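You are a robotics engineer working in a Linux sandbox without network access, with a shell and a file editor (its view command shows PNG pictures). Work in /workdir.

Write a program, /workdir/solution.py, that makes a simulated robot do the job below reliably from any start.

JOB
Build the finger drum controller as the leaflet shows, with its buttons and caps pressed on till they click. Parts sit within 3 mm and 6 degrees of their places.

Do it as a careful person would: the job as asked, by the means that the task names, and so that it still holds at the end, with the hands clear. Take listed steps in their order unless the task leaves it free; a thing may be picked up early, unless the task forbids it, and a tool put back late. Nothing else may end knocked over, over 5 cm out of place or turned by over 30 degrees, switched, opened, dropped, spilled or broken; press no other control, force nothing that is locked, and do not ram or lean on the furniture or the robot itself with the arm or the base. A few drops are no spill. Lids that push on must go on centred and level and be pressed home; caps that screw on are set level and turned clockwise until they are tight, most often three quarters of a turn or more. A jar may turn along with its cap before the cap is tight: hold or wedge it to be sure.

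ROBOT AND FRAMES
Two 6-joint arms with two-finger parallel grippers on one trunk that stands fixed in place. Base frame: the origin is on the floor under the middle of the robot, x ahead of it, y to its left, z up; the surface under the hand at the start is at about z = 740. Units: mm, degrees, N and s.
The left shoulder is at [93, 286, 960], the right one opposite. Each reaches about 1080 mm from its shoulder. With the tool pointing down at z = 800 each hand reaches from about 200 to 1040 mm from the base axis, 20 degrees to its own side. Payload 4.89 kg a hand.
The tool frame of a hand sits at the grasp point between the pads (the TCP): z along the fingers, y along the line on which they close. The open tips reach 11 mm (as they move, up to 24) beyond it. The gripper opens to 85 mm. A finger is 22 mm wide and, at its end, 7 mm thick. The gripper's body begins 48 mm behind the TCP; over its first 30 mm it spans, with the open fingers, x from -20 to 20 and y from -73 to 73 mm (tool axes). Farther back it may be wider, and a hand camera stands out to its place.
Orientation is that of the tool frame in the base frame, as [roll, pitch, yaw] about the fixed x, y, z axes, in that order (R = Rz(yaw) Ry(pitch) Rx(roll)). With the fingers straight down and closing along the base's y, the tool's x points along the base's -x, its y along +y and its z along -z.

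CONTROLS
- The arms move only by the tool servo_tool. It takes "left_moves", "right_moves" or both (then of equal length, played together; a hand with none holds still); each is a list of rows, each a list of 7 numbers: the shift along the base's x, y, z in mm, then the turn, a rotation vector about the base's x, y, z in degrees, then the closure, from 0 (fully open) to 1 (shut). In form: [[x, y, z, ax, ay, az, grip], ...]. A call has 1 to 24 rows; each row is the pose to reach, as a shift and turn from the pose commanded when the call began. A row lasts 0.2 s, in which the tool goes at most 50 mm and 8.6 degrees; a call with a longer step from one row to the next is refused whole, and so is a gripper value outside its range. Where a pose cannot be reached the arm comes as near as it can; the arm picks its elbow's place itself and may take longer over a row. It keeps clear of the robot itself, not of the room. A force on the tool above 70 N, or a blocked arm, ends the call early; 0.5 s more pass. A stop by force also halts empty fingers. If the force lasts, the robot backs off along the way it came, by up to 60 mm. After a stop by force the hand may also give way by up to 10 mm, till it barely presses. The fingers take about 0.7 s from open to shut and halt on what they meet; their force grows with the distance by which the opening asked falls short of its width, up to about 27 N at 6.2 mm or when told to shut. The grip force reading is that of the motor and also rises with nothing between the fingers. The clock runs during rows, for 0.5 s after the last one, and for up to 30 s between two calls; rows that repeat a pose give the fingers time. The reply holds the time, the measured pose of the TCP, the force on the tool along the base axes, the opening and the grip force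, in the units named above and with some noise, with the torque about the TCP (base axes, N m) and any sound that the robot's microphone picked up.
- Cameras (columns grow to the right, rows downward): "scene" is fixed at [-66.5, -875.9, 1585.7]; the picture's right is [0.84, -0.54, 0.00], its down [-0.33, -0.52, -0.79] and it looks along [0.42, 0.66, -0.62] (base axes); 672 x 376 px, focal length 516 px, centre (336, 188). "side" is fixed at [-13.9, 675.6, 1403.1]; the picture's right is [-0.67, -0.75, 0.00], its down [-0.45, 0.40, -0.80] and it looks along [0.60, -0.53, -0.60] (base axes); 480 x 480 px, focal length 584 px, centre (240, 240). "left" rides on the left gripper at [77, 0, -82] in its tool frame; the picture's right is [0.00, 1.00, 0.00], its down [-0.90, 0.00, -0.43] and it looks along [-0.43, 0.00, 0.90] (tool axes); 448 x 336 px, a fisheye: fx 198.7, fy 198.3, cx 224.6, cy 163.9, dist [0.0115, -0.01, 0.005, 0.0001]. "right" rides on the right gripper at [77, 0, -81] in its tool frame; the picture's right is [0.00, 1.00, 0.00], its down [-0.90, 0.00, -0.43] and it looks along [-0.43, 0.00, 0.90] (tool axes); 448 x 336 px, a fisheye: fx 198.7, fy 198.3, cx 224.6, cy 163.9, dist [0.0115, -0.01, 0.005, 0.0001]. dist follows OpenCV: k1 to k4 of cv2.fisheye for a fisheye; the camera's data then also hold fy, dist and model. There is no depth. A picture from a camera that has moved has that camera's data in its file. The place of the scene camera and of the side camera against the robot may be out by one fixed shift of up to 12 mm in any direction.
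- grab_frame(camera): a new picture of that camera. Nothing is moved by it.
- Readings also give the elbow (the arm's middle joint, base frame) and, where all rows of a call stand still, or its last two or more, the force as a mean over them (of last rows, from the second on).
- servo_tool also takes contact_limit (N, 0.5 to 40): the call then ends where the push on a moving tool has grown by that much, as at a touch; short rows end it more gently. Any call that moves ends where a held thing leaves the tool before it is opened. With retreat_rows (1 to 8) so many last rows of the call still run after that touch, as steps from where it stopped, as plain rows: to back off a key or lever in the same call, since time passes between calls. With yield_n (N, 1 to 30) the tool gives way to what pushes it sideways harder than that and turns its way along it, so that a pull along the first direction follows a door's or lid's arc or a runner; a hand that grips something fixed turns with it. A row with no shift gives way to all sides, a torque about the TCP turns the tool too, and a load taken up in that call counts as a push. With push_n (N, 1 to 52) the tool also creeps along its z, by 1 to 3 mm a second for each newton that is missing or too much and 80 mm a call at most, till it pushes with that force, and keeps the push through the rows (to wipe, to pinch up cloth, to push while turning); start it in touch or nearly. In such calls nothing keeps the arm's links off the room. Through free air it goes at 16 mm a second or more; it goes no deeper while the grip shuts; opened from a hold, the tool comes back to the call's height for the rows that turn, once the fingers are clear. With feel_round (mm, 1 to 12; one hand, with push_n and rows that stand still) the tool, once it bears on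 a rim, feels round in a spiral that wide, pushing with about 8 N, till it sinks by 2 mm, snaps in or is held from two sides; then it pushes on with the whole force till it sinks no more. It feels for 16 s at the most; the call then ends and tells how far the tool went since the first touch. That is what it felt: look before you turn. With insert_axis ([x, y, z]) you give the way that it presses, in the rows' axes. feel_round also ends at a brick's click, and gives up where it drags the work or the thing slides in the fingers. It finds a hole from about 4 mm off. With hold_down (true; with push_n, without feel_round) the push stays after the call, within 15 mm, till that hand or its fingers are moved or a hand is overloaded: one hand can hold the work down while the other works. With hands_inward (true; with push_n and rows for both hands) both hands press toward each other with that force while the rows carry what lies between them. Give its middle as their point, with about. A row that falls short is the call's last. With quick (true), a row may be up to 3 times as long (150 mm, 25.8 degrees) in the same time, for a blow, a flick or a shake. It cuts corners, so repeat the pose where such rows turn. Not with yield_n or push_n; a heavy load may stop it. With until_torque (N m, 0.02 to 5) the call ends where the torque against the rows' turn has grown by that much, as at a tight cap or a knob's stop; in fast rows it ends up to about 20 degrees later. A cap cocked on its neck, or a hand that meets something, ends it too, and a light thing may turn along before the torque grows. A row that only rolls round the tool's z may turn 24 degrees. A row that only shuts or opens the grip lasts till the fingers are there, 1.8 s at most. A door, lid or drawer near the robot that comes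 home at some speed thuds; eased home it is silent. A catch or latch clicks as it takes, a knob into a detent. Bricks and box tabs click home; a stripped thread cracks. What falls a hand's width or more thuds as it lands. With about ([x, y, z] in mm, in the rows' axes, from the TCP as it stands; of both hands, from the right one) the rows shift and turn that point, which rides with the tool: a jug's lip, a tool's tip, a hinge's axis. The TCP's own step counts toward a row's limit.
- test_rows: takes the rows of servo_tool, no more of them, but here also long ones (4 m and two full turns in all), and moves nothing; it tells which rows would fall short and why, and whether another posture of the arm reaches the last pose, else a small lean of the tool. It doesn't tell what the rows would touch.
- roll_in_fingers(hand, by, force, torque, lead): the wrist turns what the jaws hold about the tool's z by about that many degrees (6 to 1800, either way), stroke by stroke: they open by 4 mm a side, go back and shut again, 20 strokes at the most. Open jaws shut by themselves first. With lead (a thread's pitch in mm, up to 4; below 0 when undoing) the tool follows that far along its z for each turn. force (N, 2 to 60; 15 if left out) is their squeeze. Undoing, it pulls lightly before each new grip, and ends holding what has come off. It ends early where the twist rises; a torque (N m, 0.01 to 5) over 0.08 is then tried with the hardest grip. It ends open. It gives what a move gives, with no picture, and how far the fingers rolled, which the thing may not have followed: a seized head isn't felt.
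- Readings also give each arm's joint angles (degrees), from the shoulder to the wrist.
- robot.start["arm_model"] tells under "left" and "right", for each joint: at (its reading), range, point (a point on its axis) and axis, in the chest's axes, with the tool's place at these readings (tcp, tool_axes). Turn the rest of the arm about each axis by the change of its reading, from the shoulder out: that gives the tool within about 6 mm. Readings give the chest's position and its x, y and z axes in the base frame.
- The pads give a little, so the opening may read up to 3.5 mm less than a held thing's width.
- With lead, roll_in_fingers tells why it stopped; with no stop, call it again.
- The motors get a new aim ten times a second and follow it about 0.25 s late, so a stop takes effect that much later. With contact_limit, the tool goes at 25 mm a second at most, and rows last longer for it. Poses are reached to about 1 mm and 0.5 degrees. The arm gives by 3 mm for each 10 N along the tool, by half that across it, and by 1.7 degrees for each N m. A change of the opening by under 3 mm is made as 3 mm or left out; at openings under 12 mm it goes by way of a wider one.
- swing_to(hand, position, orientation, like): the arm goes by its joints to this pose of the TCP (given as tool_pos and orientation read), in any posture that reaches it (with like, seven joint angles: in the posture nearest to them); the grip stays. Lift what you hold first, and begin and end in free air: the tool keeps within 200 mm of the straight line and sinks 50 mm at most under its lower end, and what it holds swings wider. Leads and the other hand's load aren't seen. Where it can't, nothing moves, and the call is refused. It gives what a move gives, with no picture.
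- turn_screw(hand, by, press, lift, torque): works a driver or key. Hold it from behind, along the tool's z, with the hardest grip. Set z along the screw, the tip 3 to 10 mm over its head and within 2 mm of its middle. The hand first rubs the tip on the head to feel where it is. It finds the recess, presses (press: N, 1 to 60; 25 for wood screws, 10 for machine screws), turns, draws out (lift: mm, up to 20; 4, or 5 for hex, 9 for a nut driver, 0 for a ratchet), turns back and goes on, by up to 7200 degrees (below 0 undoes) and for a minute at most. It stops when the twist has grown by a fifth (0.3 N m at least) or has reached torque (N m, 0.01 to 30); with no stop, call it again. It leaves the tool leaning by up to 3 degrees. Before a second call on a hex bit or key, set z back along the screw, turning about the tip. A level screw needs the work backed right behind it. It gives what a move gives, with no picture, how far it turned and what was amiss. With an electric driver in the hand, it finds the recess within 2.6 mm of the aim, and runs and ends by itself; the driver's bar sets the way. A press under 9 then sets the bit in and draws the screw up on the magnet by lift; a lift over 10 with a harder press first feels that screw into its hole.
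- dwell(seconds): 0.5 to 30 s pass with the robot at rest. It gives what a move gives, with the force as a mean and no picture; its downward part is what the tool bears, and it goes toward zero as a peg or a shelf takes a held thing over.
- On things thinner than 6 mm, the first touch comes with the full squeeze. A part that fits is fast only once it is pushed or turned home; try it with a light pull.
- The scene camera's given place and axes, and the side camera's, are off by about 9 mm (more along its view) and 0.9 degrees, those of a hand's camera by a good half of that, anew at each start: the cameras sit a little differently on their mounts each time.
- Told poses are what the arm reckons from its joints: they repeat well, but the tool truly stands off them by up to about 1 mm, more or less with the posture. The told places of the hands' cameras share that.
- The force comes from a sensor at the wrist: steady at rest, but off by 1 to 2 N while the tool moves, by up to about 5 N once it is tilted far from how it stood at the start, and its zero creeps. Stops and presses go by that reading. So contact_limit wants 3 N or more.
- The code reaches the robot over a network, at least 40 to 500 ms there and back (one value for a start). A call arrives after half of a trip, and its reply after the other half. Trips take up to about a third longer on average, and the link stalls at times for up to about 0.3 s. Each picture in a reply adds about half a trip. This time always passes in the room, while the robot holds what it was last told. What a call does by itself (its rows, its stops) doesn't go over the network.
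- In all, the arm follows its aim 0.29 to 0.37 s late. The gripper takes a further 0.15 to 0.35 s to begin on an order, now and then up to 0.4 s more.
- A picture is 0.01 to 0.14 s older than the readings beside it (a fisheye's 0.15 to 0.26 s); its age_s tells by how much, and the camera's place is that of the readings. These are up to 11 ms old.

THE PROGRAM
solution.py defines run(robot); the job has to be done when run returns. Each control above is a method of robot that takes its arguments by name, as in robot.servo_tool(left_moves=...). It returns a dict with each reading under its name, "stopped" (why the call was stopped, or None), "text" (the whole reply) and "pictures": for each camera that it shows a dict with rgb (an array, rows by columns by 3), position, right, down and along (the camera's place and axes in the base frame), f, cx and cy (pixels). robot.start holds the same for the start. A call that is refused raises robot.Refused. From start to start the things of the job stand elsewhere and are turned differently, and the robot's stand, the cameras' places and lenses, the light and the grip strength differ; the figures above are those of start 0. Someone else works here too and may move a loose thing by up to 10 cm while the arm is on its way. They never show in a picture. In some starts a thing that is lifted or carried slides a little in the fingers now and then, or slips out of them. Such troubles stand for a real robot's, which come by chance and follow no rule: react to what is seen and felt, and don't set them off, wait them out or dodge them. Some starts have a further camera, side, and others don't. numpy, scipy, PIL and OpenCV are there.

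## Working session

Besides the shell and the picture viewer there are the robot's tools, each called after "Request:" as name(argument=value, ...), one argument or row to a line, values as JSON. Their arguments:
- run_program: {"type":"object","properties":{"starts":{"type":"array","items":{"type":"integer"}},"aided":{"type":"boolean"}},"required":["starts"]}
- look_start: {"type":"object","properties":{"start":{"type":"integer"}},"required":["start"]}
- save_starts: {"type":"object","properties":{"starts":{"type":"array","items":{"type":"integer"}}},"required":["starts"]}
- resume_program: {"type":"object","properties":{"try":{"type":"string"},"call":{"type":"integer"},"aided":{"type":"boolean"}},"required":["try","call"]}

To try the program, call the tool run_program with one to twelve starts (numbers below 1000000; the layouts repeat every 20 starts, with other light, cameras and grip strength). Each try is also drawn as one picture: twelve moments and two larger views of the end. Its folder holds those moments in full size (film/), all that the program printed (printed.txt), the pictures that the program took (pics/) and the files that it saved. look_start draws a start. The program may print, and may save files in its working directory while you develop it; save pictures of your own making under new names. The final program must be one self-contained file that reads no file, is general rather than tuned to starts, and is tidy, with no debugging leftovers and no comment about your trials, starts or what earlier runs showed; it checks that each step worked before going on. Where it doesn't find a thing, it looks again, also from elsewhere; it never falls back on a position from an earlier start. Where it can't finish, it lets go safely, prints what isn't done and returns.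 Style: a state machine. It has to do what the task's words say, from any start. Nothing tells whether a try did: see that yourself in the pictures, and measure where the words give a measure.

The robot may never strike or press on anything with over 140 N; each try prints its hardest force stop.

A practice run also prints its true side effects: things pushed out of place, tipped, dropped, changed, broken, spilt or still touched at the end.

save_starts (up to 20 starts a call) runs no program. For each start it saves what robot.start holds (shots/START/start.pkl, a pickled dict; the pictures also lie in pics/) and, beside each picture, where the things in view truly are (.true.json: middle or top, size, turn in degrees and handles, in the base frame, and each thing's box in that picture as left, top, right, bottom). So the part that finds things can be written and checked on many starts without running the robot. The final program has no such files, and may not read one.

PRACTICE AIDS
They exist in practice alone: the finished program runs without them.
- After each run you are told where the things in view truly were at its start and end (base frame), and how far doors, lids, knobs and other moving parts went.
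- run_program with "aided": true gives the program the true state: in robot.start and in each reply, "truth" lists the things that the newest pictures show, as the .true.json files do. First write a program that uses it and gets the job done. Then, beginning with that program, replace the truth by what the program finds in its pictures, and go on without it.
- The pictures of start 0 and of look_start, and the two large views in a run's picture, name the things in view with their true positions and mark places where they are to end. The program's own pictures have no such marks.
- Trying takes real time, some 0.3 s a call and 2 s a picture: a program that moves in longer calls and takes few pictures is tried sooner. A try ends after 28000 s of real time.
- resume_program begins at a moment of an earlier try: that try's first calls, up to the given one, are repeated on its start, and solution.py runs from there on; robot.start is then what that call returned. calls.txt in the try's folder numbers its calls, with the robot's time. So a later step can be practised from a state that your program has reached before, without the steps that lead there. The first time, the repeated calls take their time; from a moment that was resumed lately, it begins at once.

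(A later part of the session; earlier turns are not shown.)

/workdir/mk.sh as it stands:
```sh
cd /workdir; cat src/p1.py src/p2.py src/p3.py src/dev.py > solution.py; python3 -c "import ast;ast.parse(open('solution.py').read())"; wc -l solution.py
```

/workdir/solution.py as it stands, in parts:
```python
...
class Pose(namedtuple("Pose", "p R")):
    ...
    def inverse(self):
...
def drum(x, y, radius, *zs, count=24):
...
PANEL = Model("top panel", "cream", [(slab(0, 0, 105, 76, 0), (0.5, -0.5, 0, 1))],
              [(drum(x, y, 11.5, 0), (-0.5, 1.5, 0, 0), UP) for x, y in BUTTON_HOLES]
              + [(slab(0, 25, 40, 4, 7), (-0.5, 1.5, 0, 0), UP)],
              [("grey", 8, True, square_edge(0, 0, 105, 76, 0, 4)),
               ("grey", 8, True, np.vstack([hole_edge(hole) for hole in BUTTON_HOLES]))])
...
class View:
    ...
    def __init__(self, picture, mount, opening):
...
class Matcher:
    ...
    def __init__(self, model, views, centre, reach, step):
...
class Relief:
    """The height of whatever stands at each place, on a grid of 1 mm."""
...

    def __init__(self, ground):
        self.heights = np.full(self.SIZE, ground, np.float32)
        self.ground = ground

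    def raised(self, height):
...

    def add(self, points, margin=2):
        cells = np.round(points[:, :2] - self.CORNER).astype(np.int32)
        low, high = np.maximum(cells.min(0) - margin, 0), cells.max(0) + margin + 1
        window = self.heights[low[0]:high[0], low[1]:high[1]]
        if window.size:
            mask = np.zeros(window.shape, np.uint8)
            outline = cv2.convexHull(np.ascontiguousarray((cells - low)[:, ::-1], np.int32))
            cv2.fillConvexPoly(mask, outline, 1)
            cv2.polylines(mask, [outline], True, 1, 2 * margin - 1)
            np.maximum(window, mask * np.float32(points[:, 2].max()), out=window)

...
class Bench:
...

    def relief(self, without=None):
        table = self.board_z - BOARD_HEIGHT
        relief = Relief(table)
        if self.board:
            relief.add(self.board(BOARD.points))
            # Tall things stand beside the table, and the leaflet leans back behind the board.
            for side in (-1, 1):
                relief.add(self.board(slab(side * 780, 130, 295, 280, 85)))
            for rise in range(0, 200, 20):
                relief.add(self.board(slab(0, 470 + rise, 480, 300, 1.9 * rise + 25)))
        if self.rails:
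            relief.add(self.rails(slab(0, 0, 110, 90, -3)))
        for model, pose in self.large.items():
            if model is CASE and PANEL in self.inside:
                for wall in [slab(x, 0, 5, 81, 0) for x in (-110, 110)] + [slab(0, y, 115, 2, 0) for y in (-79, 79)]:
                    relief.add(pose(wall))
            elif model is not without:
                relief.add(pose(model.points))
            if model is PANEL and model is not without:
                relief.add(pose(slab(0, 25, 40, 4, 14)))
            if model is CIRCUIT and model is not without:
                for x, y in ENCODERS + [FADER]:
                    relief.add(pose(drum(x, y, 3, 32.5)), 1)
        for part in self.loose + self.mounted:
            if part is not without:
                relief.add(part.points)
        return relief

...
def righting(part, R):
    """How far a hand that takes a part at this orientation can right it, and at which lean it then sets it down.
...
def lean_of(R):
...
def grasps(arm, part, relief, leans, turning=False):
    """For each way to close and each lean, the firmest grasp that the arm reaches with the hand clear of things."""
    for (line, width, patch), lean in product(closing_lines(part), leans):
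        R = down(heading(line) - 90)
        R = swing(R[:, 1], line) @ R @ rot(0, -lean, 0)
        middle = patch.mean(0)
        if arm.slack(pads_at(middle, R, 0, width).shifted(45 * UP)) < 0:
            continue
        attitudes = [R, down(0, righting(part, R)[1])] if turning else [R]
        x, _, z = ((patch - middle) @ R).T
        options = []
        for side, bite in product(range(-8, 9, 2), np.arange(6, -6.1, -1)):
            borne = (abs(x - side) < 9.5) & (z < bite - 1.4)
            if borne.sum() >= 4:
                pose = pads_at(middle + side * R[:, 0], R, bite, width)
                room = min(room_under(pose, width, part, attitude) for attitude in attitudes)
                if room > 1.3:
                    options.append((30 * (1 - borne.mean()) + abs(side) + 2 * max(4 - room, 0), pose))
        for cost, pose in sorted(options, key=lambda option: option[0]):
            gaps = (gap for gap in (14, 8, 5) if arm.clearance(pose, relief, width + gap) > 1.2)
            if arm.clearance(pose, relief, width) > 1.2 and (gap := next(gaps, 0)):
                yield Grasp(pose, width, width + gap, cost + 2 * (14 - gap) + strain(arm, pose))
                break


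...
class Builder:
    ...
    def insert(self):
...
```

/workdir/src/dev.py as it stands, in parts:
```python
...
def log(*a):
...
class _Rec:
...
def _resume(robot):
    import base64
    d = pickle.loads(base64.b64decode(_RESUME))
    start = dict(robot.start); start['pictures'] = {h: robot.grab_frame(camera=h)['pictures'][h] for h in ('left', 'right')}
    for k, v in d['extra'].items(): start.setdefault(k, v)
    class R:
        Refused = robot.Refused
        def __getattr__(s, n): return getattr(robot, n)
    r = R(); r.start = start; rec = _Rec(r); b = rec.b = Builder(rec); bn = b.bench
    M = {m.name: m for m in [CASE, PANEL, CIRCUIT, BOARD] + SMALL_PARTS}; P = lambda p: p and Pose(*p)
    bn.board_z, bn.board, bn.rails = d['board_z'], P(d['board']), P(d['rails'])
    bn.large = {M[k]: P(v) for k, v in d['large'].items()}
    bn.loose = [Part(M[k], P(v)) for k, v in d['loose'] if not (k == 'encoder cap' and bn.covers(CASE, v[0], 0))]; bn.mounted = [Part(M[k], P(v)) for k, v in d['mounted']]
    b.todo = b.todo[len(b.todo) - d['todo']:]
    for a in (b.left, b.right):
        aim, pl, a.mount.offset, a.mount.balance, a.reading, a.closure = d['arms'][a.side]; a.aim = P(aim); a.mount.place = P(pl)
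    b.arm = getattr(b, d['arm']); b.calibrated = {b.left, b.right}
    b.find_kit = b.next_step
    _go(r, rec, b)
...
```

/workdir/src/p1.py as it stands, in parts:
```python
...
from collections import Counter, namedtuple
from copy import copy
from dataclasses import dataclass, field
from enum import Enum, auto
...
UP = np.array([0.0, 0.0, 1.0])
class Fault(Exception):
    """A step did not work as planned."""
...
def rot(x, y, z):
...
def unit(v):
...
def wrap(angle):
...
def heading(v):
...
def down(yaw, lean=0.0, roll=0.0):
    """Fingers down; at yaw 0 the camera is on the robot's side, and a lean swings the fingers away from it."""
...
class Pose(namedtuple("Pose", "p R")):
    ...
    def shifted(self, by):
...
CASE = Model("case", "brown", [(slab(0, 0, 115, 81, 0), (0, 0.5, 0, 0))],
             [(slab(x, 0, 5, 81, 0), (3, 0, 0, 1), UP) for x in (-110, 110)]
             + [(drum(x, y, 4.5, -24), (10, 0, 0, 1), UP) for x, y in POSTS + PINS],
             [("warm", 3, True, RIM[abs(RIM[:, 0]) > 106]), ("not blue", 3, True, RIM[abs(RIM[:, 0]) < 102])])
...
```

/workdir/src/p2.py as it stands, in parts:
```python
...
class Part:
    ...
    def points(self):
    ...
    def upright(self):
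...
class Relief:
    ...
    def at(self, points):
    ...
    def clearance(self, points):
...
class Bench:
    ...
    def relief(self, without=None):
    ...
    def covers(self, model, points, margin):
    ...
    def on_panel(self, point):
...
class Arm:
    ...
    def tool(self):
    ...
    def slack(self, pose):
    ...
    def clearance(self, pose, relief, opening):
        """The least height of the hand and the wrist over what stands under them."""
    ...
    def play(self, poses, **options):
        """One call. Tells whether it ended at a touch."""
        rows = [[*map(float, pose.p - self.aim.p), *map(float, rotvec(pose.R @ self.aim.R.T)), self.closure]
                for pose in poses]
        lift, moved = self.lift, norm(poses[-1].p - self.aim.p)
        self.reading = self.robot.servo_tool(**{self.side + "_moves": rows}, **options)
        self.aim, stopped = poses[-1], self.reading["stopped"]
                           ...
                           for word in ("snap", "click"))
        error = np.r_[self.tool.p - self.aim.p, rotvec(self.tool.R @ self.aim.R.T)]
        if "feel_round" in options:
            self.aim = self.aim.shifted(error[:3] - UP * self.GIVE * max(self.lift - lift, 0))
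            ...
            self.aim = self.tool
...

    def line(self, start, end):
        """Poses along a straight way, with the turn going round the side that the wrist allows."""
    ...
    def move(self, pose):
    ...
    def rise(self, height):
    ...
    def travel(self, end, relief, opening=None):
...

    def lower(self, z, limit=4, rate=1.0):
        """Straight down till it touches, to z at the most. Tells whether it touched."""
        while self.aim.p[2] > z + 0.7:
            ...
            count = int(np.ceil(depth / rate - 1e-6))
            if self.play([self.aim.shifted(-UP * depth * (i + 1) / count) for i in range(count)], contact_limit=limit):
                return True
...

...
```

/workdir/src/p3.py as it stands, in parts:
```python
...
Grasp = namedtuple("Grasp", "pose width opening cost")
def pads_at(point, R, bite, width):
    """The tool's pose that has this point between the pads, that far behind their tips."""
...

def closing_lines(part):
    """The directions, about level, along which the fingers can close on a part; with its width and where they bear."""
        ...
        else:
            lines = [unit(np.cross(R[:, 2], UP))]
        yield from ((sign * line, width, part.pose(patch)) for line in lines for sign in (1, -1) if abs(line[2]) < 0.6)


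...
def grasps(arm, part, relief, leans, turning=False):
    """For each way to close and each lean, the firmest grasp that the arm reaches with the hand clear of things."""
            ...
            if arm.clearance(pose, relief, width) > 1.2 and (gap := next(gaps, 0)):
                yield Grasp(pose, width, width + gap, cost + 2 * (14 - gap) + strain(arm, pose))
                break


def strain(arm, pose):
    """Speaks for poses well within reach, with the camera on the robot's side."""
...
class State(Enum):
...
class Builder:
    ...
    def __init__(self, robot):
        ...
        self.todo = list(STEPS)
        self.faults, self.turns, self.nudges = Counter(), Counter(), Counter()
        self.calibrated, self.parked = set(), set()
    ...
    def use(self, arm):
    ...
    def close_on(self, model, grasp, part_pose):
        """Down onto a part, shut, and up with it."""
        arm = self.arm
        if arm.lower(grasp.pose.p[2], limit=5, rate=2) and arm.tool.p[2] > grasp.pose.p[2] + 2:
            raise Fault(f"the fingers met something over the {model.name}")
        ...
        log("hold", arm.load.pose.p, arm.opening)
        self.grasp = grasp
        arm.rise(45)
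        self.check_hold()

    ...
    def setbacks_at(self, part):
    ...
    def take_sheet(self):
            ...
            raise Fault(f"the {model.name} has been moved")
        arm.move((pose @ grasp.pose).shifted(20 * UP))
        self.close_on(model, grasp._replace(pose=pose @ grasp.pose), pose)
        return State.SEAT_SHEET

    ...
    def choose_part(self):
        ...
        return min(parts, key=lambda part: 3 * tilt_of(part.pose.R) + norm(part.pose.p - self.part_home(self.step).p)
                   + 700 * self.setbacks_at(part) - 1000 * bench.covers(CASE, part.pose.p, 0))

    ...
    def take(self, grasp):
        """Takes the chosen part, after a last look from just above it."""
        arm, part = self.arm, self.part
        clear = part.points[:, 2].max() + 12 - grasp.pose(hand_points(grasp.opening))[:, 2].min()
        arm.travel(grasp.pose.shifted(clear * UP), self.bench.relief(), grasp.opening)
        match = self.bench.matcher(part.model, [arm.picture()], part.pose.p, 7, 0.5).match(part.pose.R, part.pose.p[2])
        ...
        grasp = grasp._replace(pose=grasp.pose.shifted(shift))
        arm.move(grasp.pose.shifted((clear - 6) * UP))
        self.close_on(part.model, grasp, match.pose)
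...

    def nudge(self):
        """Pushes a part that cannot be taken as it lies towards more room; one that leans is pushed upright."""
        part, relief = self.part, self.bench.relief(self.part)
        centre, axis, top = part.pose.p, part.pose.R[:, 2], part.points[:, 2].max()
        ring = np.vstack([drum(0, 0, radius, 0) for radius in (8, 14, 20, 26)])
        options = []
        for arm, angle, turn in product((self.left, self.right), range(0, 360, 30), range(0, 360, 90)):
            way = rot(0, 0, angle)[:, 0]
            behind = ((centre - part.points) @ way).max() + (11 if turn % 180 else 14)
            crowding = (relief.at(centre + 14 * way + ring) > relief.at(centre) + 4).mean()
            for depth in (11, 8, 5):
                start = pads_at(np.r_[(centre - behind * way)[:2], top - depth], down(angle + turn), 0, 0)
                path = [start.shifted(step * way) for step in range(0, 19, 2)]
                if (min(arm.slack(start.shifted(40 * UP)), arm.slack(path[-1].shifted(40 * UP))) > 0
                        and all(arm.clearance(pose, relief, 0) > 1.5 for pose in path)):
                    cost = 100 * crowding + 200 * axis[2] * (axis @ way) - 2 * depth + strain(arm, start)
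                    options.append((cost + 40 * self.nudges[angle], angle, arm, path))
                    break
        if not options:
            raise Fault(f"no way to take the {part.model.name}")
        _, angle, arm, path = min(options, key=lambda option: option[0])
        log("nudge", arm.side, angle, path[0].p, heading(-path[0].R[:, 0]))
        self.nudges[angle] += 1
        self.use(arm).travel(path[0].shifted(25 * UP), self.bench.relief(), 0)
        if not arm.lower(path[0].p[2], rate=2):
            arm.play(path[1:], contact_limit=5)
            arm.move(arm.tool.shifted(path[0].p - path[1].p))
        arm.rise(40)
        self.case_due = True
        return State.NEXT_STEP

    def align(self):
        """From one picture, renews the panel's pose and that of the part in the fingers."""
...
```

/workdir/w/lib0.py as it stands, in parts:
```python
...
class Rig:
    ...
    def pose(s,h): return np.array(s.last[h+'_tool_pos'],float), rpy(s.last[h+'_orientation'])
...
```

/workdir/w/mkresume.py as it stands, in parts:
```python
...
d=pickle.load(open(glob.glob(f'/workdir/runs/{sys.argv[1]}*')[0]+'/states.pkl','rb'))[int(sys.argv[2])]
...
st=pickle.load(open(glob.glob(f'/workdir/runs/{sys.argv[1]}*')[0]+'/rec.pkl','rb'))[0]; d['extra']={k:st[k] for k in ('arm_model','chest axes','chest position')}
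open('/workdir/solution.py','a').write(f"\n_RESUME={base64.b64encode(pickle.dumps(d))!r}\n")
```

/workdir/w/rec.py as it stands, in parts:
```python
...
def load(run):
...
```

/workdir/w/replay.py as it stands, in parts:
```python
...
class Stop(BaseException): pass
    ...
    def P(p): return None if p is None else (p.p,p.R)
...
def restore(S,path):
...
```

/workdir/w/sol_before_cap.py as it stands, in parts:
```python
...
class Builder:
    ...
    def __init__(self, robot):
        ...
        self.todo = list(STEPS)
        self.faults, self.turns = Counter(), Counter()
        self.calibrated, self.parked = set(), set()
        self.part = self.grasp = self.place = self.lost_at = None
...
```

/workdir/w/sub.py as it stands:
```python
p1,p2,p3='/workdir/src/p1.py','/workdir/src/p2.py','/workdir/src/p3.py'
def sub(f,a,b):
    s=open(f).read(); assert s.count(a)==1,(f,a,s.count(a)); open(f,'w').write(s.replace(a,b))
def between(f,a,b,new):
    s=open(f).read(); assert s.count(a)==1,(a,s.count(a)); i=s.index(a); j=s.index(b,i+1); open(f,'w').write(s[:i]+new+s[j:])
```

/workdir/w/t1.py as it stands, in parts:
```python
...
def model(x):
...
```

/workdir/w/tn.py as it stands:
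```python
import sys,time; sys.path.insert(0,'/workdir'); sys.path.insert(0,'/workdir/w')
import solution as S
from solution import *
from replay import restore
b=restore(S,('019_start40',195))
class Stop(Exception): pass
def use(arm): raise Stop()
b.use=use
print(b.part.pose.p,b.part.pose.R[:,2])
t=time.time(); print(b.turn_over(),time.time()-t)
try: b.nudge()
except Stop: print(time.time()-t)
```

Request:
resume_program(
  try="019_start40",
  call=185,
  aided=true,
)

```text
start 40: the program ran to its end; ended at 1283 s after 285 calls; force stops 0; side effects: none; picture: runs/020_start40/film.png
truly, at the start (base frame, mm): controller case middle [638.0, 75.0, 766.0], turned -90.0 degrees; green circuit board middle [643.0, -187.0, 766.0], turned -90.0 degrees; cream top panel middle [638.0, 340.0, 765.0], turned -90.0 degrees; red arcade button middle [398.0, 211.0, 753.0], turned -78.0 degrees; yellow arcade button middle [481.0, 445.0, 762.0], turned -136.0 degrees; blue arcade button middle [485.0, 188.0, 762.0], turned 68.0 degrees; blue arcade button middle [440.0, 283.0, 762.0], turned -104.0 degrees; red arcade button middle [343.0, 383.0, 753.0], turned -106.0 degrees; yellow arcade button middle [479.0, 368.0, 762.0], turned -158.0 degrees; silver encoder cap middle [446.0, 19.0, 757.0], turned 40.0 degrees; silver encoder cap middle [499.0, -38.0, 757.0], turned 178.0 degrees; silver encoder cap middle [487.0, -186.0, 757.0], turned 116.0 degrees; silver encoder cap middle [602.0, -332.0, 748.0], turned 87.0 degrees; orange fader cap middle [496.0, -330.0, 747.0], turned -115.0 degrees; grey project board middle [593.0, 75.0, 748.0], turned -90.0 degrees; teal band t-shirt middle [628.0, 669.0, 776.0], its own corners (two of the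 hem, then the upper outer ends) [[623.0, 748.0, 745.0], [631.0, 676.0, 745.0], [529.0, 619.0, 745.0], [704.0, 723.0, 745.0]], the middle of its top edge [605.0, 585.0, 749.0], 21% lying open
truly, at the end (base frame, mm): controller case middle [639.0, 75.0, 766.0], turned -91.0 degrees; green circuit board middle [639.0, 76.0, 776.0], turned -91.0 degrees; cream top panel middle [639.0, 76.0, 786.0], turned -91.0 degrees; red arcade button middle [638.0, 148.0, 780.0], turned -65.0 degrees; yellow arcade button middle [496.0, 76.0, 762.0], turned -151.0 degrees; blue arcade button middle [485.0, 188.0, 762.0], turned 68.0 degrees; blue arcade button middle [440.0, 283.0, 762.0], turned -104.0 degrees; red arcade button middle [343.0, 383.0, 753.0], turned -106.0 degrees; yellow arcade button middle [637.0, 97.0, 788.0], turned -140.0 degrees; silver encoder cap middle [446.0, 19.0, 757.0], turned 40.0 degrees; silver encoder cap middle [499.0, -38.0, 757.0], turned 178.0 degrees; silver encoder cap middle [487.0, -186.0, 757.0], turned 116.0 degrees; orange fader cap middle [496.0, -330.0, 747.0], turned -115.0 degrees; cooler speed button middle [618.0, -632.0, 760.0], slid to -0.0 (shut 0.0, open 1.0); cooler cool button middle [648.0, -600.0, 760.0], slid to -0.0 (shut 0.0, open 1.0); teal band t-shirt middle [628.0, 669.0, 776.0], its own corners (two of the hem, then the upper outer ends) [[623.0, 748.0, 745.0], [631.0, 676.0, 745.0], [529.0, 619.0, 745.0], [704.0, 723.0, 745.0]], the middle of its top edge [605.0, 585.0, 749.0], 21% lying open
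truly, parts that move: cooler power button slides from 0 (shut) to 1 (open) mm: -0 at the start, -0 to -0 on the way, -0 at the end; cooler speed button slides from 0 (shut) to 1 (open) mm: -0 at the start, -0 to -0 on the way, -0 at the end; cooler swing button slides from 0 (shut) to 1 (open) mm: -0 at the start, -0 to -0 on the way, -0 at the end; cooler cool button slides from 0 (shut) to 1 (open) mm: -0 at the start, -0 to -0 on the way, -0 at the end
NUDGE: the left arm's move ended early: stopped in row 7 (left hand): the force on the tool changed by as much as was asked; the commanded pose now lies on the row's line, as far along as the tool got
NUDGE: the left arm's move ended early: stopped in row 6 (left hand): the force on the tool changed by as much as was asked; the commanded pose now lies on the row's line, as far along as the tool got
Not done: yellow button, blue button, blue button, red button, yellow button, encoder cap, encoder cap, encoder cap, encoder cap, fader cap
```

```bash
cd /workdir; head -60 runs/020_start40/log.txt | cut -c1-190; grep -c NUDGE runs/020_start40/log.txt; grep "nudge " runs/020_start40/log.txt
```

```text
  == FIND_KIT #0 cpu 0
  == INSPECT #0 cpu 0
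     found yellow button [635.  93. 791.] 0.00 0.34 2
  refine 0.32 0.64 26.02 [ 1.89  4.33 -3.  ]
  inspect yellow button [637.07  97.51 788.26] 26.02 4.84
  == TURN_OVER #6 cpu 3
  == NUDGE #6 cpu 4
  nudge left 90 [637.07  69.6  817.16] -0.00
     #9 [636.9, 78.4, 818.1] [-0.2, -1.9, 1.7] 0.00 TOUCH
  !!!! Fault("the left arm's move ended early: stopped in row 7 (left hand): the force on the tool changed by as much as was asked; the commanded pose now lies on the row's line, as far alon
  == RECOVER #9 cpu 5
  == INSPECT #11 cpu 5
     found yellow button [635.  93. 791.] 0.00 0.28 2
  refine 0.16 0.62 26.02 [-0.14  4.23 -4.2 ]
  inspect yellow button [637.19  97.85 787.06] 26.02 -14.39
  == TURN_OVER #20 cpu 12
  == NUDGE #20 cpu 13
  nudge left 60 [623.27  73.74 815.96] -30.00
     #23 [627.3, 79.3, 817.2] [-1.2, -2.1, 2.2] 0.00 TOUCH
  !!!! Fault("the left arm's move ended early: stopped in row 6 (left hand): the force on the tool changed by as much as was asked; the commanded pose now lies on the row's line, as far alon
  == RECOVER #23 cpu 14
  == SEARCH #25 cpu 14
  search 
   red button [343. 383. 753.] 0 
   yellow button [480. 445. 762.] 0 
   blue button [440. 284. 762.] 0 
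   blue button [484. 188. 762.] 0 
   fader cap [ 495. -330.  747.] 90 
   encoder cap [499. -38. 757.] 0 
   encoder cap [446.  19. 757.] 0 
   encoder cap [ 486. -186.  757.] 0 
   encoder cap [ 602. -332.  748.] 0 
   yellow button [637.  98. 787.] 26
  == INSPECT #73 cpu 65
     found yellow button [480. 445. 762.] 0.00 0.70 2
  refine 0.66 0.67 0.00 [-0.03  0.04 -1.2 ]
  inspect yellow button [480.76 445.38 762.46] 0.00 0.00
  == TAKE_PART #82 cpu 70
  == TURN_OVER #82 cpu 72
  turn over left 0.12 -0.00 -0.00 [495.86  76.55 785.97] -15.00
  take 29 43 0.12 [-0.27  0.09  0.  ] 0.75
  hold [ 0.33  0.67 23.84] 28.70
     #91 [495.8, 76.9, 786.3] [-0.6, -0.1, 1.8] 28.70 TOUCH
  == INSPECT #93 cpu 74
     found yellow button [495.  77. 762.] 0.00 0.71 2
  refine 0.65 0.65 0.00 [0. 0. 0.]
  inspect yellow button [495.7   76.82 762.46] 0.00 9.00
  == TAKE_PART #102 cpu 78
  == TURN_OVER #102 cpu 81
  turn over left 0.27 -0.00 -0.00 [495.86  76.55 785.97] -15.00
  take 29 43 0.27 [-0.02  0.45  0.  ] 0.76
  hold [ 0.25  0.29 23.24] 28.70
     #111 [496.2, 76.7, 785.8] [-0.5, -0.8, 1.1] 28.70 TOUCH
  == INSPECT #113 cpu 84
     found yellow button [496.  77. 762.] 0.00 0.69 2
  refine 0.64 0.65 0.00 [ 0.01  0.04 -1.2 ]
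  inspect yellow button [496.26  77.13 762.46] 0.00 1.50
  == TAKE_PART #122 cpu 87
  == TURN_OVER #122 cpu 90
  turn over left 0.27 -0.00 -0.00 [495.86  76.55 785.97] -15.00
2
  nudge left 90 [637.07  69.6  817.16] -0.00
  nudge left 60 [623.27  73.74 815.96] -30.00
```

```bash
cd /workdir/w; cat > e.py <<'E'
from sub import *
sub(p3,'''            lines = [unit(np.cross(R[:, 2], UP))]
''','''            lines = [rot(*R[:, 2] * angle) @ unit(np.cross(R[:, 2], UP)) for angle in range(0, 180, 30)]
''')
sub(p3,'''def closing_lines(part):''','''def way_up(R):
    """The way up within the plane of the pads, for 1 mm of height."""
    way = UP - R[:, 1] * R[2, 1]
    return way / way[2]


def closing_lines(part):''')
sub(p3,'''yield Grasp(pose, width, width + gap, cost + 2 * (14 - gap) + strain(arm, pose))''',
'''yield Grasp(pose, width, width + gap, cost + 2 * (14 - gap) + 80 * abs(line[2]) + strain(arm, pose))''')
sub(p3,'''        arm = self.arm
        if arm.lower(grasp.pose.p[2], limit=5, rate=2) and''','''        arm, way = self.arm, way_up(grasp.pose.R)
        if arm.lower(grasp.pose.p[2], limit=5, rate=2, way=way) and''')
sub(p3,'''        self.grasp = grasp
        arm.rise(45)
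''','''        self.grasp = grasp
        arm.move(arm.aim.shifted(45 * way))
''')
sub(p3,'''        arm.move((pose @ grasp.pose).shifted(20 * UP))
        self.close_on(model, grasp._replace(pose=pose @ grasp.pose), pose)
''','''        grasp = grasp._replace(pose=pose @ grasp.pose)
        arm.move(grasp.pose.shifted(20 * way_up(grasp.pose.R)))
        self.close_on(model, grasp, pose)
''')
sub(p3,'''        arm, part = self.arm, self.part
        clear =''','''        arm, part, way = self.arm, self.part, way_up(grasp.pose.R)
        clear =''')
sub(p3,"arm.travel(grasp.pose.shifted(clear * UP), self.bench.relief(), grasp.opening)","arm.travel(grasp.pose.shifted(clear * way), self.bench.relief(), grasp.opening)")
sub(p3,"arm.move(grasp.pose.shifted((clear - 6) * UP))","arm.move(grasp.pose.shifted((clear - 6) * way))")
sub(p2,'''    def lower(self, z, limit=4, rate=1.0):
        """Straight down till it touches, to z at the most. Tells whether it touched."""''','''    def lower(self, z, limit=4, rate=1.0, way=UP):
        """Down till it touches, to z at the most. Tells whether it touched."""''')
sub(p2,"self.aim.shifted(-UP * depth * (i + 1) / count)","self.aim.shifted(-way * depth * (i + 1) / count)")
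sub(p3,'''towards more room; one that leans is pushed upright."""''','''a little way towards more room."""''')
sub(p3,"centre, axis, top = part.pose.p, part.pose.R[:, 2], part.points[:, 2].max()","centre, top = part.pose.p, part.points[:, 2].max()")
sub(p3,'''                    cost = 100 * crowding + 200 * axis[2] * (axis @ way) - 2 * depth + strain(arm, start)
                    options.append((cost + 40 * self.nudges[angle], angle, arm, path))
''','''                    repeats = sum(abs(wrap(angle - earlier)) < 50 for earlier in self.nudges[-3:])
                    options.append((100 * (crowding + repeats) - 2 * depth + strain(arm, start), angle, arm, path))
''')
sub(p3,"self.nudges[angle] += 1","self.nudges.append(angle)")
sub(p3,"self.faults, self.turns, self.nudges = Counter(), Counter(), Counter()","self.faults, self.turns = Counter(), Counter()\n        self.nudges = []  # the ways that parts have been pushed")
sub(p3,'''            arm.play(path[1:], contact_limit=5)
''','''            with suppress(Fault):  # it may end at a touch
                arm.play(path[1:], contact_limit=4)
''')
sub(p1,"from copy import copy\n","from contextlib import suppress\nfrom copy import copy\n")
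sub(p3,"+ 700 * self.setbacks_at(part) - 1000 * bench.covers(CASE, part.pose.p, 0))","+ (-1000 if bench.on_panel(part.pose.p) else 700 * self.setbacks_at(part)))")
E
python3 e.py; cd ..; sh mk.sh; python3 w/tn.py;  python3 w/mkresume.py 019_start40 185
```

```text
1851 solution.py
[637.01  97.68 787.06] [-0.04 -0.44  0.9 ]
  turn over left 73.24 -14.63 -37.88 [509.51  72.9  786.12] -15.00Traceback (most recent call last):
  File "/workdir/w/tn.py", line 10, in <module>
    t=time.time(); print(b.turn_over(),time.time()-t)
                         ~~~~~~~~~~~^^
  File "/workdir/solution.py", line 1576, in turn_over
    self.use(arm)
    ~~~~~~~~^^^^^
  File "/workdir/w/tn.py", line 7, in use
    def use(arm): raise Stop()
                  ^^^^^^^^^^^^
Stop
```

Request:
resume_program(
  try="019_start40",
  call=185,
  aided=true,
)

```text
start 40: the program ran to its end; ended at 2691 s after 825 calls; force stops 0; side effects: none; picture: runs/021_start40/film.png
truly, at the start (base frame, mm): controller case middle [638.0, 75.0, 766.0], turned -90.0 degrees; green circuit board middle [643.0, -187.0, 766.0], turned -90.0 degrees; cream top panel middle [638.0, 340.0, 765.0], turned -90.0 degrees; red arcade button middle [398.0, 211.0, 753.0], turned -78.0 degrees; yellow arcade button middle [481.0, 445.0, 762.0], turned -136.0 degrees; blue arcade button middle [485.0, 188.0, 762.0], turned 68.0 degrees; blue arcade button middle [440.0, 283.0, 762.0], turned -104.0 degrees; red arcade button middle [343.0, 383.0, 753.0], turned -106.0 degrees; yellow arcade button middle [479.0, 368.0, 762.0], turned -158.0 degrees; silver encoder cap middle [446.0, 19.0, 757.0], turned 40.0 degrees; silver encoder cap middle [499.0, -38.0, 757.0], turned 178.0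 degrees; silver encoder cap middle [487.0, -186.0, 757.0], turned 116.0 degrees; silver encoder cap middle [602.0, -332.0, 748.0], turned 87.0 degrees; orange fader cap middle [496.0, -330.0, 747.0], turned -115.0 degrees; grey project board middle [593.0, 75.0, 748.0], turned -90.0 degrees; teal band t-shirt middle [628.0, 669.0, 776.0], its own corners (two of the hem, then the upper outer ends) [[623.0, 748.0, 745.0], [631.0, 676.0, 745.0], [529.0, 619.0, 745.0], [704.0, 723.0, 745.0]], the middle of its top edge [605.0, 585.0, 749.0], 21% lying open
truly, at the end (base frame, mm): controller case middle [639.0, 75.0, 766.0], turned -91.0 degrees; green circuit board middle [639.0, 75.0, 776.0], turned -91.0 degrees; cream top panel middle [638.0, 75.0, 786.0], turned -91.0 degrees; red arcade button middle [637.0, 147.0, 780.0], turned -65.0 degrees; yellow arcade button middle [588.0, 51.0, 780.0], turned -133.0 degrees; blue arcade button middle [636.0, 51.0, 780.0], turned 82.0 degrees; blue arcade button middle [589.0, 147.0, 780.0], turned -99.0 degrees; red arcade button middle [589.0, 99.0, 780.0], turned 113.0 degrees; yellow arcade button middle [637.0, 99.0, 780.0], turned -69.0 degrees; silver encoder cap middle [676.0, 71.0, 790.0], turned 90.0 degrees; silver encoder cap middle [692.0, 146.0, 791.0], turned 87.0 degrees; silver encoder cap middle [691.0, 98.0, 791.0], turned 106.0 degrees; silver encoder cap middle [690.0, 50.0, 791.0], turned -63.0 degrees; orange fader cap middle [496.0, -330.0, 747.0], turned -115.0 degrees; cooler speed button middle [618.0, -632.0, 760.0], slid to -0.0 (shut 0.0, open 1.0); cooler cool button middle [648.0, -600.0, 760.0], slid to -0.0 (shut 0.0, open 1.0)
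truly, parts that move: cooler power button slides from 0 (shut) to 1 (open) mm: -0 at the start, -0 to -0 on the way, -0 at the end; cooler speed button slides from 0 (shut) to 1 (open) mm: -0 at the start, -0 to -0 on the way, -0 at the end; cooler cool button slides from 0 (shut) to 1 (open) mm: -0 at the start, -0 to -0 on the way, -0 at the end; cooler swing button slides from 0 (shut) to 1 (open) mm: -0 at the start, -0 to -0 on the way, -0 at the end; seventh cooler louvre turns from 0 (shut) to 35 (open) degrees: 0 at the start, 0 to 0 on the way, 0 at the end; sixth cooler louvre turns from 0 (shut) to 35 (open) degrees: 0 at the start, 0 to 0 on the way, 0 at the end; fifth cooler louvre turns from 0 (shut) to 35 (open) degrees: 0 at the start, 0 to 0 on the way, 0 at the end
INSERT: the left arm's move ended early: injected drop
INSERT: the left arm's move ended early: injected drop
INSERT: the left arm's move ended early: injected drop
INSERT: the right arm's move ended early: injected drop
NUDGE: no way to take the encoder cap
NUDGE: no way to take the encoder cap
NUDGE: no way to take the encoder cap
NUDGE: no way to take the encoder cap
NUDGE: no way to take the encoder cap
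NUDGE: no way to take the encoder cap
NUDGE: no way to take the encoder cap
NUDGE: no way to take the encoder cap
NUDGE: no way to take the encoder cap
NUDGE: no way to take the encoder cap
Not done: encoder cap, fader cap
```

```bash
cd /workdir/w; cat > e.py <<'E'
from sub import *
between(p3,"    def nudge(self):","    def align(self):",'''    def nudge(self):
        """Drags a part that cannot be taken as it lies, under a light touch, towards a place where it can."""
        part, relief = self.part, self.bench.relief(self.part)
        top = part.points[part.points[:, 2] > part.points[:, 2].max() - 0.3].mean(0)
        options = []
        for angle in range(0, 360, 30):
            way = rot(0, 0, angle)[:, 0]
            moved = Part(part.model, part.pose.shifted(15 * way))
            passed = np.vstack([part.points + step * way for step in (5, 10, 15)])
            cost = (100 * np.maximum(relief.at(passed) - passed[:, 2], 0).mean()
                    + 100 * (not any(grasps(self.arm, moved, relief, (15, 0), turning=True)))
                    + 150 * sum(abs(wrap(angle - earlier)) < 40 for earlier in self.nudges[-2:]))
            for arm, turn in product((self.left, self.right), (0, 180)):
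                path = [pads_at(top + step * way, down(angle + turn), 0, 0) for step in range(-7, 22, 2)]
                if all(arm.slack(pose.shifted(40 * UP)) > 0 and arm.clearance(pose, relief, 0) > -0.5 for pose in path):
                    options.append((cost + strain(arm, path[0]), angle, arm, path))
        if not options:
            raise Fault(f"no way to take the {part.model.name}")
        cost, angle, arm, path = min(options, key=lambda option: option[0])
        log("nudge", arm.side, angle, cost, path[0].p, heading(-path[0].R[:, 0]))
        self.nudges.append(angle)
        self.use(arm).travel(path[0].shifted(30 * UP), self.bench.relief(), 0)
        arm.move(path[0].shifted(8 * UP))
        if arm.lower(path[0].p[2] - 4, limit=3):
            arm.play([arm.aim.shifted(pose.p - path[0].p) for pose in path], push_n=3)
            log("dragged", arm.tool.p, arm.lift)
        arm.rise(40)
        self.case_due = True
        return State.NEXT_STEP

''')
sub(p1,"from contextlib import suppress\n","")
sub(p2,'''if "feel_round" in options:''','''if "push_n" in options:''')
E
python3 e.py; cd ..; sh mk.sh; grep -n -E "^  == (INSPECT|NUDGE)" runs/021_start40/log.txt | grep -B1 -m1 NUDGE; tail -3 runs/021_start40/calls.txt; tail -2 runs/021_start40/log.txt; grep -E "refine|inspect" runs/021_start40/log.txt | tail -12
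```

```text
1848 solution.py
225:  == INSPECT #435 cpu 171
230:  == NUDGE #444 cpu 176
1008 2680.4 s servo_tool
1009 2680.8 s grab_frame
1010 2690.7 s servo_tool
  == GIVE_UP #822 cpu 491
  == FINISH #822 cpu 491
  refine 0.57 0.57 0.00 [0. 0. 0.]
  inspect encoder cap [675.42  72.26 791.38] 90.00 90.00
  refine 0.59 0.61 0.00 [-0.11 -0.1  -1.2 ]
  inspect encoder cap [675.42  72.08 791.38] 90.00 90.00
  refine 0.56 0.56 0.00 [0. 0. 0.]
  inspect encoder cap [675.41  72.24 791.38] 90.00 90.00
  refine 0.58 0.61 6.00 [-0.13 -0.11 -1.2 ]
  inspect encoder cap [675.36  72.15 791.38] 90.00 90.00
  refine 0.58 0.60 0.00 [-0.09 -0.07 -1.2 ]
  inspect encoder cap [675.4   72.05 791.38] 90.00 90.00
  refine 0.61 0.61 10.00 [0.   0.02 0.  ]
  inspect encoder cap [675.36  72.2  791.38] 90.00 90.00
```

```bash
cd /workdir; python3 - <<'E'
s=open('/workdir/w/mkresume.py').read()
s=s.replace("open('/workdir/solution.py'","d['loose']=[x for x in d['loose']]\nopen('/workdir/solution.py'")
open('/workdir/w/mkresume.py','w').write(s)
s=open('/workdir/src/dev.py').read()
s=s.replace(" if not (k == 'encoder cap' and bn.covers(CASE, v[0], 0))]","]")
open('/workdir/src/dev.py','w').write(s)
E
sh mk.sh; python3 w/mkresume.py 021_start40 435
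```

```text
1848 solution.py
```

Request:
resume_program(
  try="021_start40",
  call=622,
  aided=true,
)

```text
start 40: the program ran to its end; ended at 2361 s after 240 calls; force stops 0; side effects: none; picture: runs/022_start40/film.png
truly, at the start (base frame, mm): controller case middle [638.0, 75.0, 766.0], turned -90.0 degrees; green circuit board middle [643.0, -187.0, 766.0], turned -90.0 degrees; cream top panel middle [638.0, 340.0, 765.0], turned -90.0 degrees; red arcade button middle [398.0, 211.0, 753.0], turned -78.0 degrees; yellow arcade button middle [481.0, 445.0, 762.0], turned -136.0 degrees; blue arcade button middle [485.0, 188.0, 762.0], turned 68.0 degrees; blue arcade button middle [440.0, 283.0, 762.0], turned -104.0 degrees; red arcade button middle [343.0, 383.0, 753.0], turned -106.0 degrees; yellow arcade button middle [479.0, 368.0, 762.0], turned -158.0 degrees; silver encoder cap middle [446.0, 19.0, 757.0], turned 40.0 degrees; silver encoder cap middle [499.0, -38.0, 757.0], turned 178.0 degrees; silver encoder cap middle [487.0, -186.0, 757.0], turned 116.0 degrees; silver encoder cap middle [602.0, -332.0, 748.0], turned 87.0 degrees; orange fader cap middle [496.0, -330.0, 747.0], turned -115.0 degrees; grey project board middle [593.0, 75.0, 748.0], turned -90.0 degrees; teal band t-shirt middle [628.0, 669.0, 776.0], its own corners (two of the hem, then the upper outer ends) [[623.0, 748.0, 745.0], [631.0, 676.0, 745.0], [529.0, 619.0, 745.0], [704.0, 723.0, 745.0]], the middle of its top edge [605.0, 585.0, 749.0], 21% lying open
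truly, at the end (base frame, mm): controller case middle [639.0, 75.0, 766.0], turned -91.0 degrees; green circuit board middle [639.0, 76.0, 776.0], turned -91.0 degrees; cream top panel middle [639.0, 75.0, 786.0], turned -91.0 degrees; red arcade button middle [638.0, 147.0, 780.0], turned -65.0 degrees; yellow arcade button middle [589.0, 51.0, 780.0], turned -133.0 degrees; blue arcade button middle [637.0, 51.0, 780.0], turned 82.0 degrees; blue arcade button middle [590.0, 147.0, 780.0], turned -99.0 degrees; red arcade button middle [590.0, 99.0, 780.0], turned 113.0 degrees; yellow arcade button middle [638.0, 99.0, 780.0], turned -69.0 degrees; silver encoder cap middle [680.0, 80.0, 790.0], turned 72.0 degrees; silver encoder cap middle [692.0, 147.0, 791.0], turned 87.0 degrees; silver encoder cap middle [692.0, 99.0, 791.0], turned 107.0 degrees; silver encoder cap middle [691.0, 51.0, 791.0], turned -63.0 degrees; orange fader cap middle [496.0, -330.0, 747.0], turned -115.0 degrees; cooler speed button middle [618.0, -632.0, 760.0], slid to -0.0 (shut 0.0, open 1.0); cooler cool button middle [648.0, -600.0, 760.0], slid to -0.0 (shut 0.0, open 1.0)
truly, parts that move: cooler power button slides from 0 (shut) to 1 (open) mm: -0 at the start, -0 to -0 on the way, -0 at the end; cooler speed button slides from 0 (shut) to 1 (open) mm: -0 at the start, -0 to -0 on the way, -0 at the end; cooler cool button slides from 0 (shut) to 1 (open) mm: -0 at the start, -0 to -0 on the way, -0 at the end; cooler swing button slides from 0 (shut) to 1 (open) mm: -0 at the start, -0 to -0 on the way, -0 at the end; seventh cooler louvre turns from 0 (shut) to 35 (open) degrees: 0 at the start, 0 to 0 on the way, 0 at the end
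Not done: encoder cap, fader cap
```

```bash
cd /workdir; grep -v -E "measure case|== FIND_CASE|== TURN|found|== INSP" runs/022_start40/log.txt | head -40| cut -c1-170; python3 w/rec.py 022_start40 10 15 | cut -c1-200
```

```text
  == FIND_KIT #0 cpu 0
  refine 0.54 0.62 8.00 [-0.07 -0.05 -1.8 ]
  inspect encoder cap [681.82  71.66 791.26] 90.00 78.00
  == NUDGE #10 cpu 7
  nudge right 30 30.93 [675.75  68.16 825.06] 30.00
     #13 [675.8, 68.0, 823.4] [0.8, 0.2, 0.7] 0.00 TOUCH
  dragged [700.4  81.6 823.6] 1.20
  refine 0.60 0.60 6.00 [-0.1   0.03  0.  ]
  inspect encoder cap [681.61  72.68 791.34] 90.00 76.50
  == NUDGE #29 cpu 20
  nudge left 330 170.19 [675.55  76.18 825.14] -30.00
     #32 [675.6, 75.5, 823.7] [-0.8, -0.1, 2.3] 0.00 TOUCH
  dragged [700.1  62.3 824. ] 4.40
  refine 0.60 0.60 4.00 [-0.04  0.02  0.  ]
  inspect encoder cap [682.58  72.19 791.31] 90.00 78.00
  == NUDGE #47 cpu 32
  nudge right 90 177.24 [682.58  65.19 825.11] 90.00
     #51 [682.8, 65.7, 823.6] [1.2, 0.6, 1.3] 0.00 TOUCH
  dragged [682.5  92.9 823.7] 3.60
  refine 0.62 0.62 0.00 [0. 0. 0.]
  inspect encoder cap [684.    82.11 791.14] 90.00 79.50
  == NUDGE #67 cpu 44
  nudge left 330 151.06 [677.94  85.61 824.94] -30.00
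     #70 [677.9, 85.3, 823.8] [-0.9, 0.0, 2.2] 0.00 TOUCH
  dragged [702.2  71.2 824.1] 1.20
  refine 0.58 0.59 6.00 [-0.09  0.05  0.  ]
  inspect encoder cap [683.57  82.28 791.22] 90.00 78.00
  == NUDGE #85 cpu 56
  nudge left 330 157.10 [677.51  85.78 825.02] -30.00
     #88 [677.3, 85.3, 823.8] [-1.0, 0.3, 2.5] 0.00 TOUCH
  dragged [702.   71.7 824.3] 4.10
  refine 0.60 0.60 0.00 [0. 0. 0.]
  inspect encoder cap [682.1   83.47 791.25] 90.00 69.00
  == NUDGE #103 cpu 69
  nudge right 270 201.68 [682.1   90.47 825.05] 90.00
     #107 [682.3, 90.4, 823.8] [0.7, 0.9, 1.4] 0.00 TOUCH
  dragged [682.   62.5 824.2] 2.60
  refine 0.52 0.53 6.00 [-0.13  0.04  0.  ]
  inspect encoder cap [678.45  70.16 791.22] 90.00 72.00
  == NUDGE #123 cpu 81
10 pic right []
11 r 18 [ -12.5    0.3   -2.8  -14.7   -0.4 -123.4    1. ] -> [676.1, 68.5, 855.1] [179.8, 0.2, -149.7] F [1.1, 0.7, -0.5] 0.0 
12 r 3 [ -0.1  -0.1 -22.   -0.1   0.   -0.1   1. ] -> [676.1, 68.6, 833.3] [179.8, 0.2, -149.6] F [0.8, 0.4, 0.2] 0.0 
13 r 13 [  0.   0. -12.   0.   0.   0.   1.] cont=3 -> [675.8, 68.0, 823.4] [179.8, 0.3, -149.6] F [0.8, 0.2, 0.7] 0.0 STOP
14 r 15 [24.2 14.   0.   0.   0.   0.   1. ] push=3 -> [700.4, 81.6, 823.6] [179.8, 0.2, -149.6] F [1.1, 0.5, 1.2] 0.0 
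15 r 3 [ 0.  0. 40. -0.  0. -0.  1.] -> [700.2, 82.5, 863.4] [179.8, 0.3, -149.6] F [1.0, 0.7, -0.5] 0.0 
```

```bash
cd /workdir/w; cat > e.py <<'E'
from sub import *
sub(p2,"def relief(self, without=None):","def relief(self, without=None, margin=2):")
sub(p2,"relief = Relief(table)","relief = Relief(table, margin)")
sub(p2,"    def __init__(self, ground):\n","    def __init__(self, ground, margin):\n")
sub(p2,"        self.ground = ground\n","        self.ground, self.margin = ground, margin\n")
sub(p2,"    def add(self, points, margin=2):\n        cells = np.round","    def add(self, points):\n        margin = self.margin\n        cells = np.round")
sub(p2,"relief.add(pose(drum(x, y, 3, 32.5)), 1)","relief.add(pose(drum(x, y, 2.5, 32.5)))")
sub(p3,"product(range(-8, 9, 2), np.arange(6, -6.1, -1))","product(range(-14, 15, 2), np.arange(6, -6.1, -1))")
E
python3 e.py; cd ..; sh mk.sh; cat > w/tn.py <<'E'
import sys,time,pickle; sys.path.insert(0,'/workdir'); sys.path.insert(0,'/workdir/w')
import solution as S
from solution import *
from replay import restore
L=[('021_start40',444),('021_start40',max(k for k in pickle.load(open('/workdir/runs/021_start40/states.pkl','rb'))))]+[('022_start40',k) for k in (10,29,47,67,85,103,123)]
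for key in L:
  b=restore(S,key); P=b.bench.large[PANEL]
  if not b.part: continue
  l=P.inverse()@b.part.pose; s=f'{key} {l.p.round(1)} {heading(l.R[:,2]):.0f}: '
  for margin in (2,1):
    t=time.time(); rel=b.bench.relief(b.part,margin)
    G=[(g.cost,arm.side,g) for arm in (b.left,b.right) for g in grasps(arm,b.part,rel,(28,15,0,-15,-28),turning=True)]
    s+=f' | m{margin} {len(G)} {time.time()-t:.0f}s'
    if G:
        c,a,g=min(G,key=lambda x:x[0]); s+=f' {a} c{c:.0f} w{g.width} o{g.opening} lean{lean_of(g.pose.R):.0f} roll{np.degrees(np.arcsin(g.pose.R[2,1])):.0f} {righting(b.part,g.pose.R)[0]}'
  print(s)
E
python3 w/tn.py
```

```text
1849 solution.py
('021_start40', 444) [ 3.2 42.6  9.5] 82:  | m2 0 3s | m1 0 3s
('021_start40', 822) [ 4.1 37.3  9.5] 91:  | m2 0 3s | m1 0 3s
('022_start40', 10) [ 3.3 42.5  9.5] 79:  | m2 0 3s | m1 0 3s
('022_start40', 29) [ 3.4 43.4  9.5] 77:  | m2 0 3s | m1 0 3s
('022_start40', 47) [ 4.  44.4  9.5] 79:  | m2 0 3s | m1 0 3s
('022_start40', 67) [-6.  46.   9.5] 80:  | m2 0 3s | m1 0 3s
('022_start40', 85) [-6.2 45.5  9.5] 79:  | m2 0 2s | m1 0 3s
('022_start40', 103) [-7.4 43.8  9.5] 70:  | m2 0 2s | m1 0 3s
('022_start40', 123) [ 5.9 40.3  9.5] 73:  | m2 0 3s | m1 0 3s
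```

```bash
cd /workdir/w; cat > e.py <<'E'
from sub import *
sub(p2,"def relief(self, without=None, margin=2):","def relief(self, without=None):")
sub(p2,"relief = Relief(table, margin)","relief = Relief(table)")
sub(p2,"    def __init__(self, ground, margin):\n","    def __init__(self, ground):\n")
sub(p2,"        self.ground, self.margin = ground, margin\n","        self.ground = ground\n")
sub(p2,"    def add(self, points):\n        margin = self.margin\n        cells = np.round","    def add(self, points, margin=2):\n        cells = np.round")
sub(p2,"relief.add(pose(drum(x, y, 2.5, 32.5)))","relief.add(pose(drum(x, y, 3, 32.5)), 1)")
sub(p3,"product(range(-14, 15, 2), np.arange(6, -6.1, -1))","product(range(-8, 9, 2), np.arange(6, -6.1, -1))")
sub(p2,'''if "push_n" in options:''','''if "feel_round" in options:''')
sub(p1,"from copy import copy\n","from contextlib import suppress\nfrom copy import copy\n")
between(p3,"    def nudge(self):","    def align(self):",'''    def nudge(self):
        """With shut fingers, pushes a part that cannot be taken as it lies towards a place where it can."""
        part, relief = self.part, self.bench.relief(self.part)
        centre, top = part.pose.p, part.points[:, 2].max()
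        options = []
        for angle in self.bench.large[PANEL].yaw + np.arange(0, 360, 30):
            way = rot(0, 0, angle)[:, 0]
            moved = Part(part.model, part.pose.shifted(16 * way))
            passed = np.vstack([part.points + step * way for step in (5, 10, 15)])
            cost = (100 * np.maximum(relief.at(passed) - passed[:, 2], 0).mean()
                    + 100 * (not any(grasps(self.arm, moved, relief, (15, 0), turning=True)))
                    + 150 * sum(abs(wrap(angle - earlier)) < 20 for earlier in self.nudges[-3:]))
            for arm, turn, depth in product((self.left, self.right), range(0, 360, 90), (10, 6, 3)):
                behind = ((centre - part.points) @ way).max() + (11 if turn % 180 else 14)
                start = pads_at(np.r_[(centre - behind * way)[:2], top - depth], down(angle + turn), 0, 0)
                path = [start.shifted(step * way) for step in range(0, 21, 2)]
                if all(arm.slack(pose.shifted(40 * UP)) > 0 and arm.clearance(pose, relief, 0) > 1.2 for pose in path):
                    options.append((cost - 2 * depth + strain(arm, start), angle, arm, path))
        if not options:
            raise Fault(f"no way to take the {part.model.name}")
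        cost, angle, arm, path = min(options, key=lambda option: option[0])
        log("nudge", arm.side, angle, cost, path[0].p, heading(-path[0].R[:, 0]))
        self.nudges.append(angle)
        self.use(arm).travel(path[0].shifted(30 * UP), self.bench.relief(), 0)
        if not arm.lower(path[0].p[2], rate=2):
            with suppress(Fault):  # the push may end at a touch
                arm.play(path[1:], contact_limit=4)
            arm.move(arm.tool.shifted(path[0].p - path[1].p))
        arm.rise(40)
        self.case_due = True
        return State.NEXT_STEP

''')
E
python3 e.py; cd ..; sh mk.sh; python3 w/mkresume.py 021_start40 435
```

```text
1851 solution.py
```

Request:
resume_program(
  try="021_start40",
  call=622,
  aided=true,
)

```text
start 40: the program ran to its end; ended at 2291 s after 250 calls; force stops 0; side effects: none; picture: runs/023_start40/film.png
truly, at the start (base frame, mm): controller case middle [638.0, 75.0, 766.0], turned -90.0 degrees; green circuit board middle [643.0, -187.0, 766.0], turned -90.0 degrees; cream top panel middle [638.0, 340.0, 765.0], turned -90.0 degrees; red arcade button middle [398.0, 211.0, 753.0], turned -78.0 degrees; yellow arcade button middle [481.0, 445.0, 762.0], turned -136.0 degrees; blue arcade button middle [485.0, 188.0, 762.0], turned 68.0 degrees; blue arcade button middle [440.0, 283.0, 762.0], turned -104.0 degrees; red arcade button middle [343.0, 383.0, 753.0], turned -106.0 degrees; yellow arcade button middle [479.0, 368.0, 762.0], turned -158.0 degrees; silver encoder cap middle [446.0, 19.0, 757.0], turned 40.0 degrees; silver encoder cap middle [499.0, -38.0, 757.0], turned 178.0 degrees; silver encoder cap middle [487.0, -186.0, 757.0], turned 116.0 degrees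; silver encoder cap middle [602.0, -332.0, 748.0], turned 87.0 degrees; orange fader cap middle [496.0, -330.0, 747.0], turned -115.0 degrees; grey project board middle [593.0, 75.0, 748.0], turned -90.0 degrees; teal band t-shirt middle [628.0, 669.0, 776.0], its own corners (two of the hem, then the upper outer ends) [[623.0, 748.0, 745.0], [631.0, 676.0, 745.0], [529.0, 619.0, 745.0], [704.0, 723.0, 745.0]], the middle of its top edge [605.0, 585.0, 749.0], 21% lying open
truly, at the end (base frame, mm): controller case middle [639.0, 75.0, 766.0], turned -91.0 degrees; green circuit board middle [639.0, 75.0, 776.0], turned -91.0 degrees; cream top panel middle [639.0, 75.0, 786.0], turned -91.0 degrees; red arcade button middle [638.0, 147.0, 780.0], turned -65.0 degrees; yellow arcade button middle [589.0, 51.0, 780.0], turned -133.0 degrees; blue arcade button middle [637.0, 51.0, 780.0], turned 82.0 degrees; blue arcade button middle [590.0, 147.0, 780.0], turned -99.0 degrees; red arcade button middle [590.0, 99.0, 780.0], turned 113.0 degrees; yellow arcade button middle [638.0, 99.0, 780.0], turned -69.0 degrees; silver encoder cap middle [690.0, 2.0, 791.0], turned 1.0 degrees; silver encoder cap middle [692.0, 146.0, 791.0], turned 87.0 degrees; silver encoder cap middle [691.0, 98.0, 791.0], turned 106.0 degrees; silver encoder cap middle [691.0, 50.0, 791.0], turned -63.0 degrees; orange fader cap middle [608.0, 3.0, 789.0], turned 89.0 degrees; cooler speed button middle [618.0, -632.0, 760.0], slid to -0.0 (shut 0.0, open 1.0); cooler cool button middle [648.0, -600.0, 760.0], slid to -0.0 (shut 0.0, open 1.0)
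truly, parts that move: seventh cooler louvre turns from 0 (shut) to 35 (open) degrees: 0 at the start, 0 to 0 on the way, 0 at the end; cooler power button slides from 0 (shut) to 1 (open) mm: -0 at the start, -0 to -0 on the way, -0 at the end; cooler swing button slides from 0 (shut) to 1 (open) mm: -0 at the start, -0 to -0 on the way, -0 at the end; cooler cool button slides from 0 (shut) to 1 (open) mm: -0 at the start, -0 to -0 on the way, -0 at the end; sixth cooler louvre turns from 0 (shut) to 35 (open) degrees: 0 at the start, 0 to 0 on the way, 0 at the end; cooler speed button slides from 0 (shut) to 1 (open) mm: -0 at the start, -0 to -0 on the way, -0 at the end
TURN_OVER: the fingers met something over the encoder cap
INSERT: the left arm's move ended early: injected drop
The controller is built.
```

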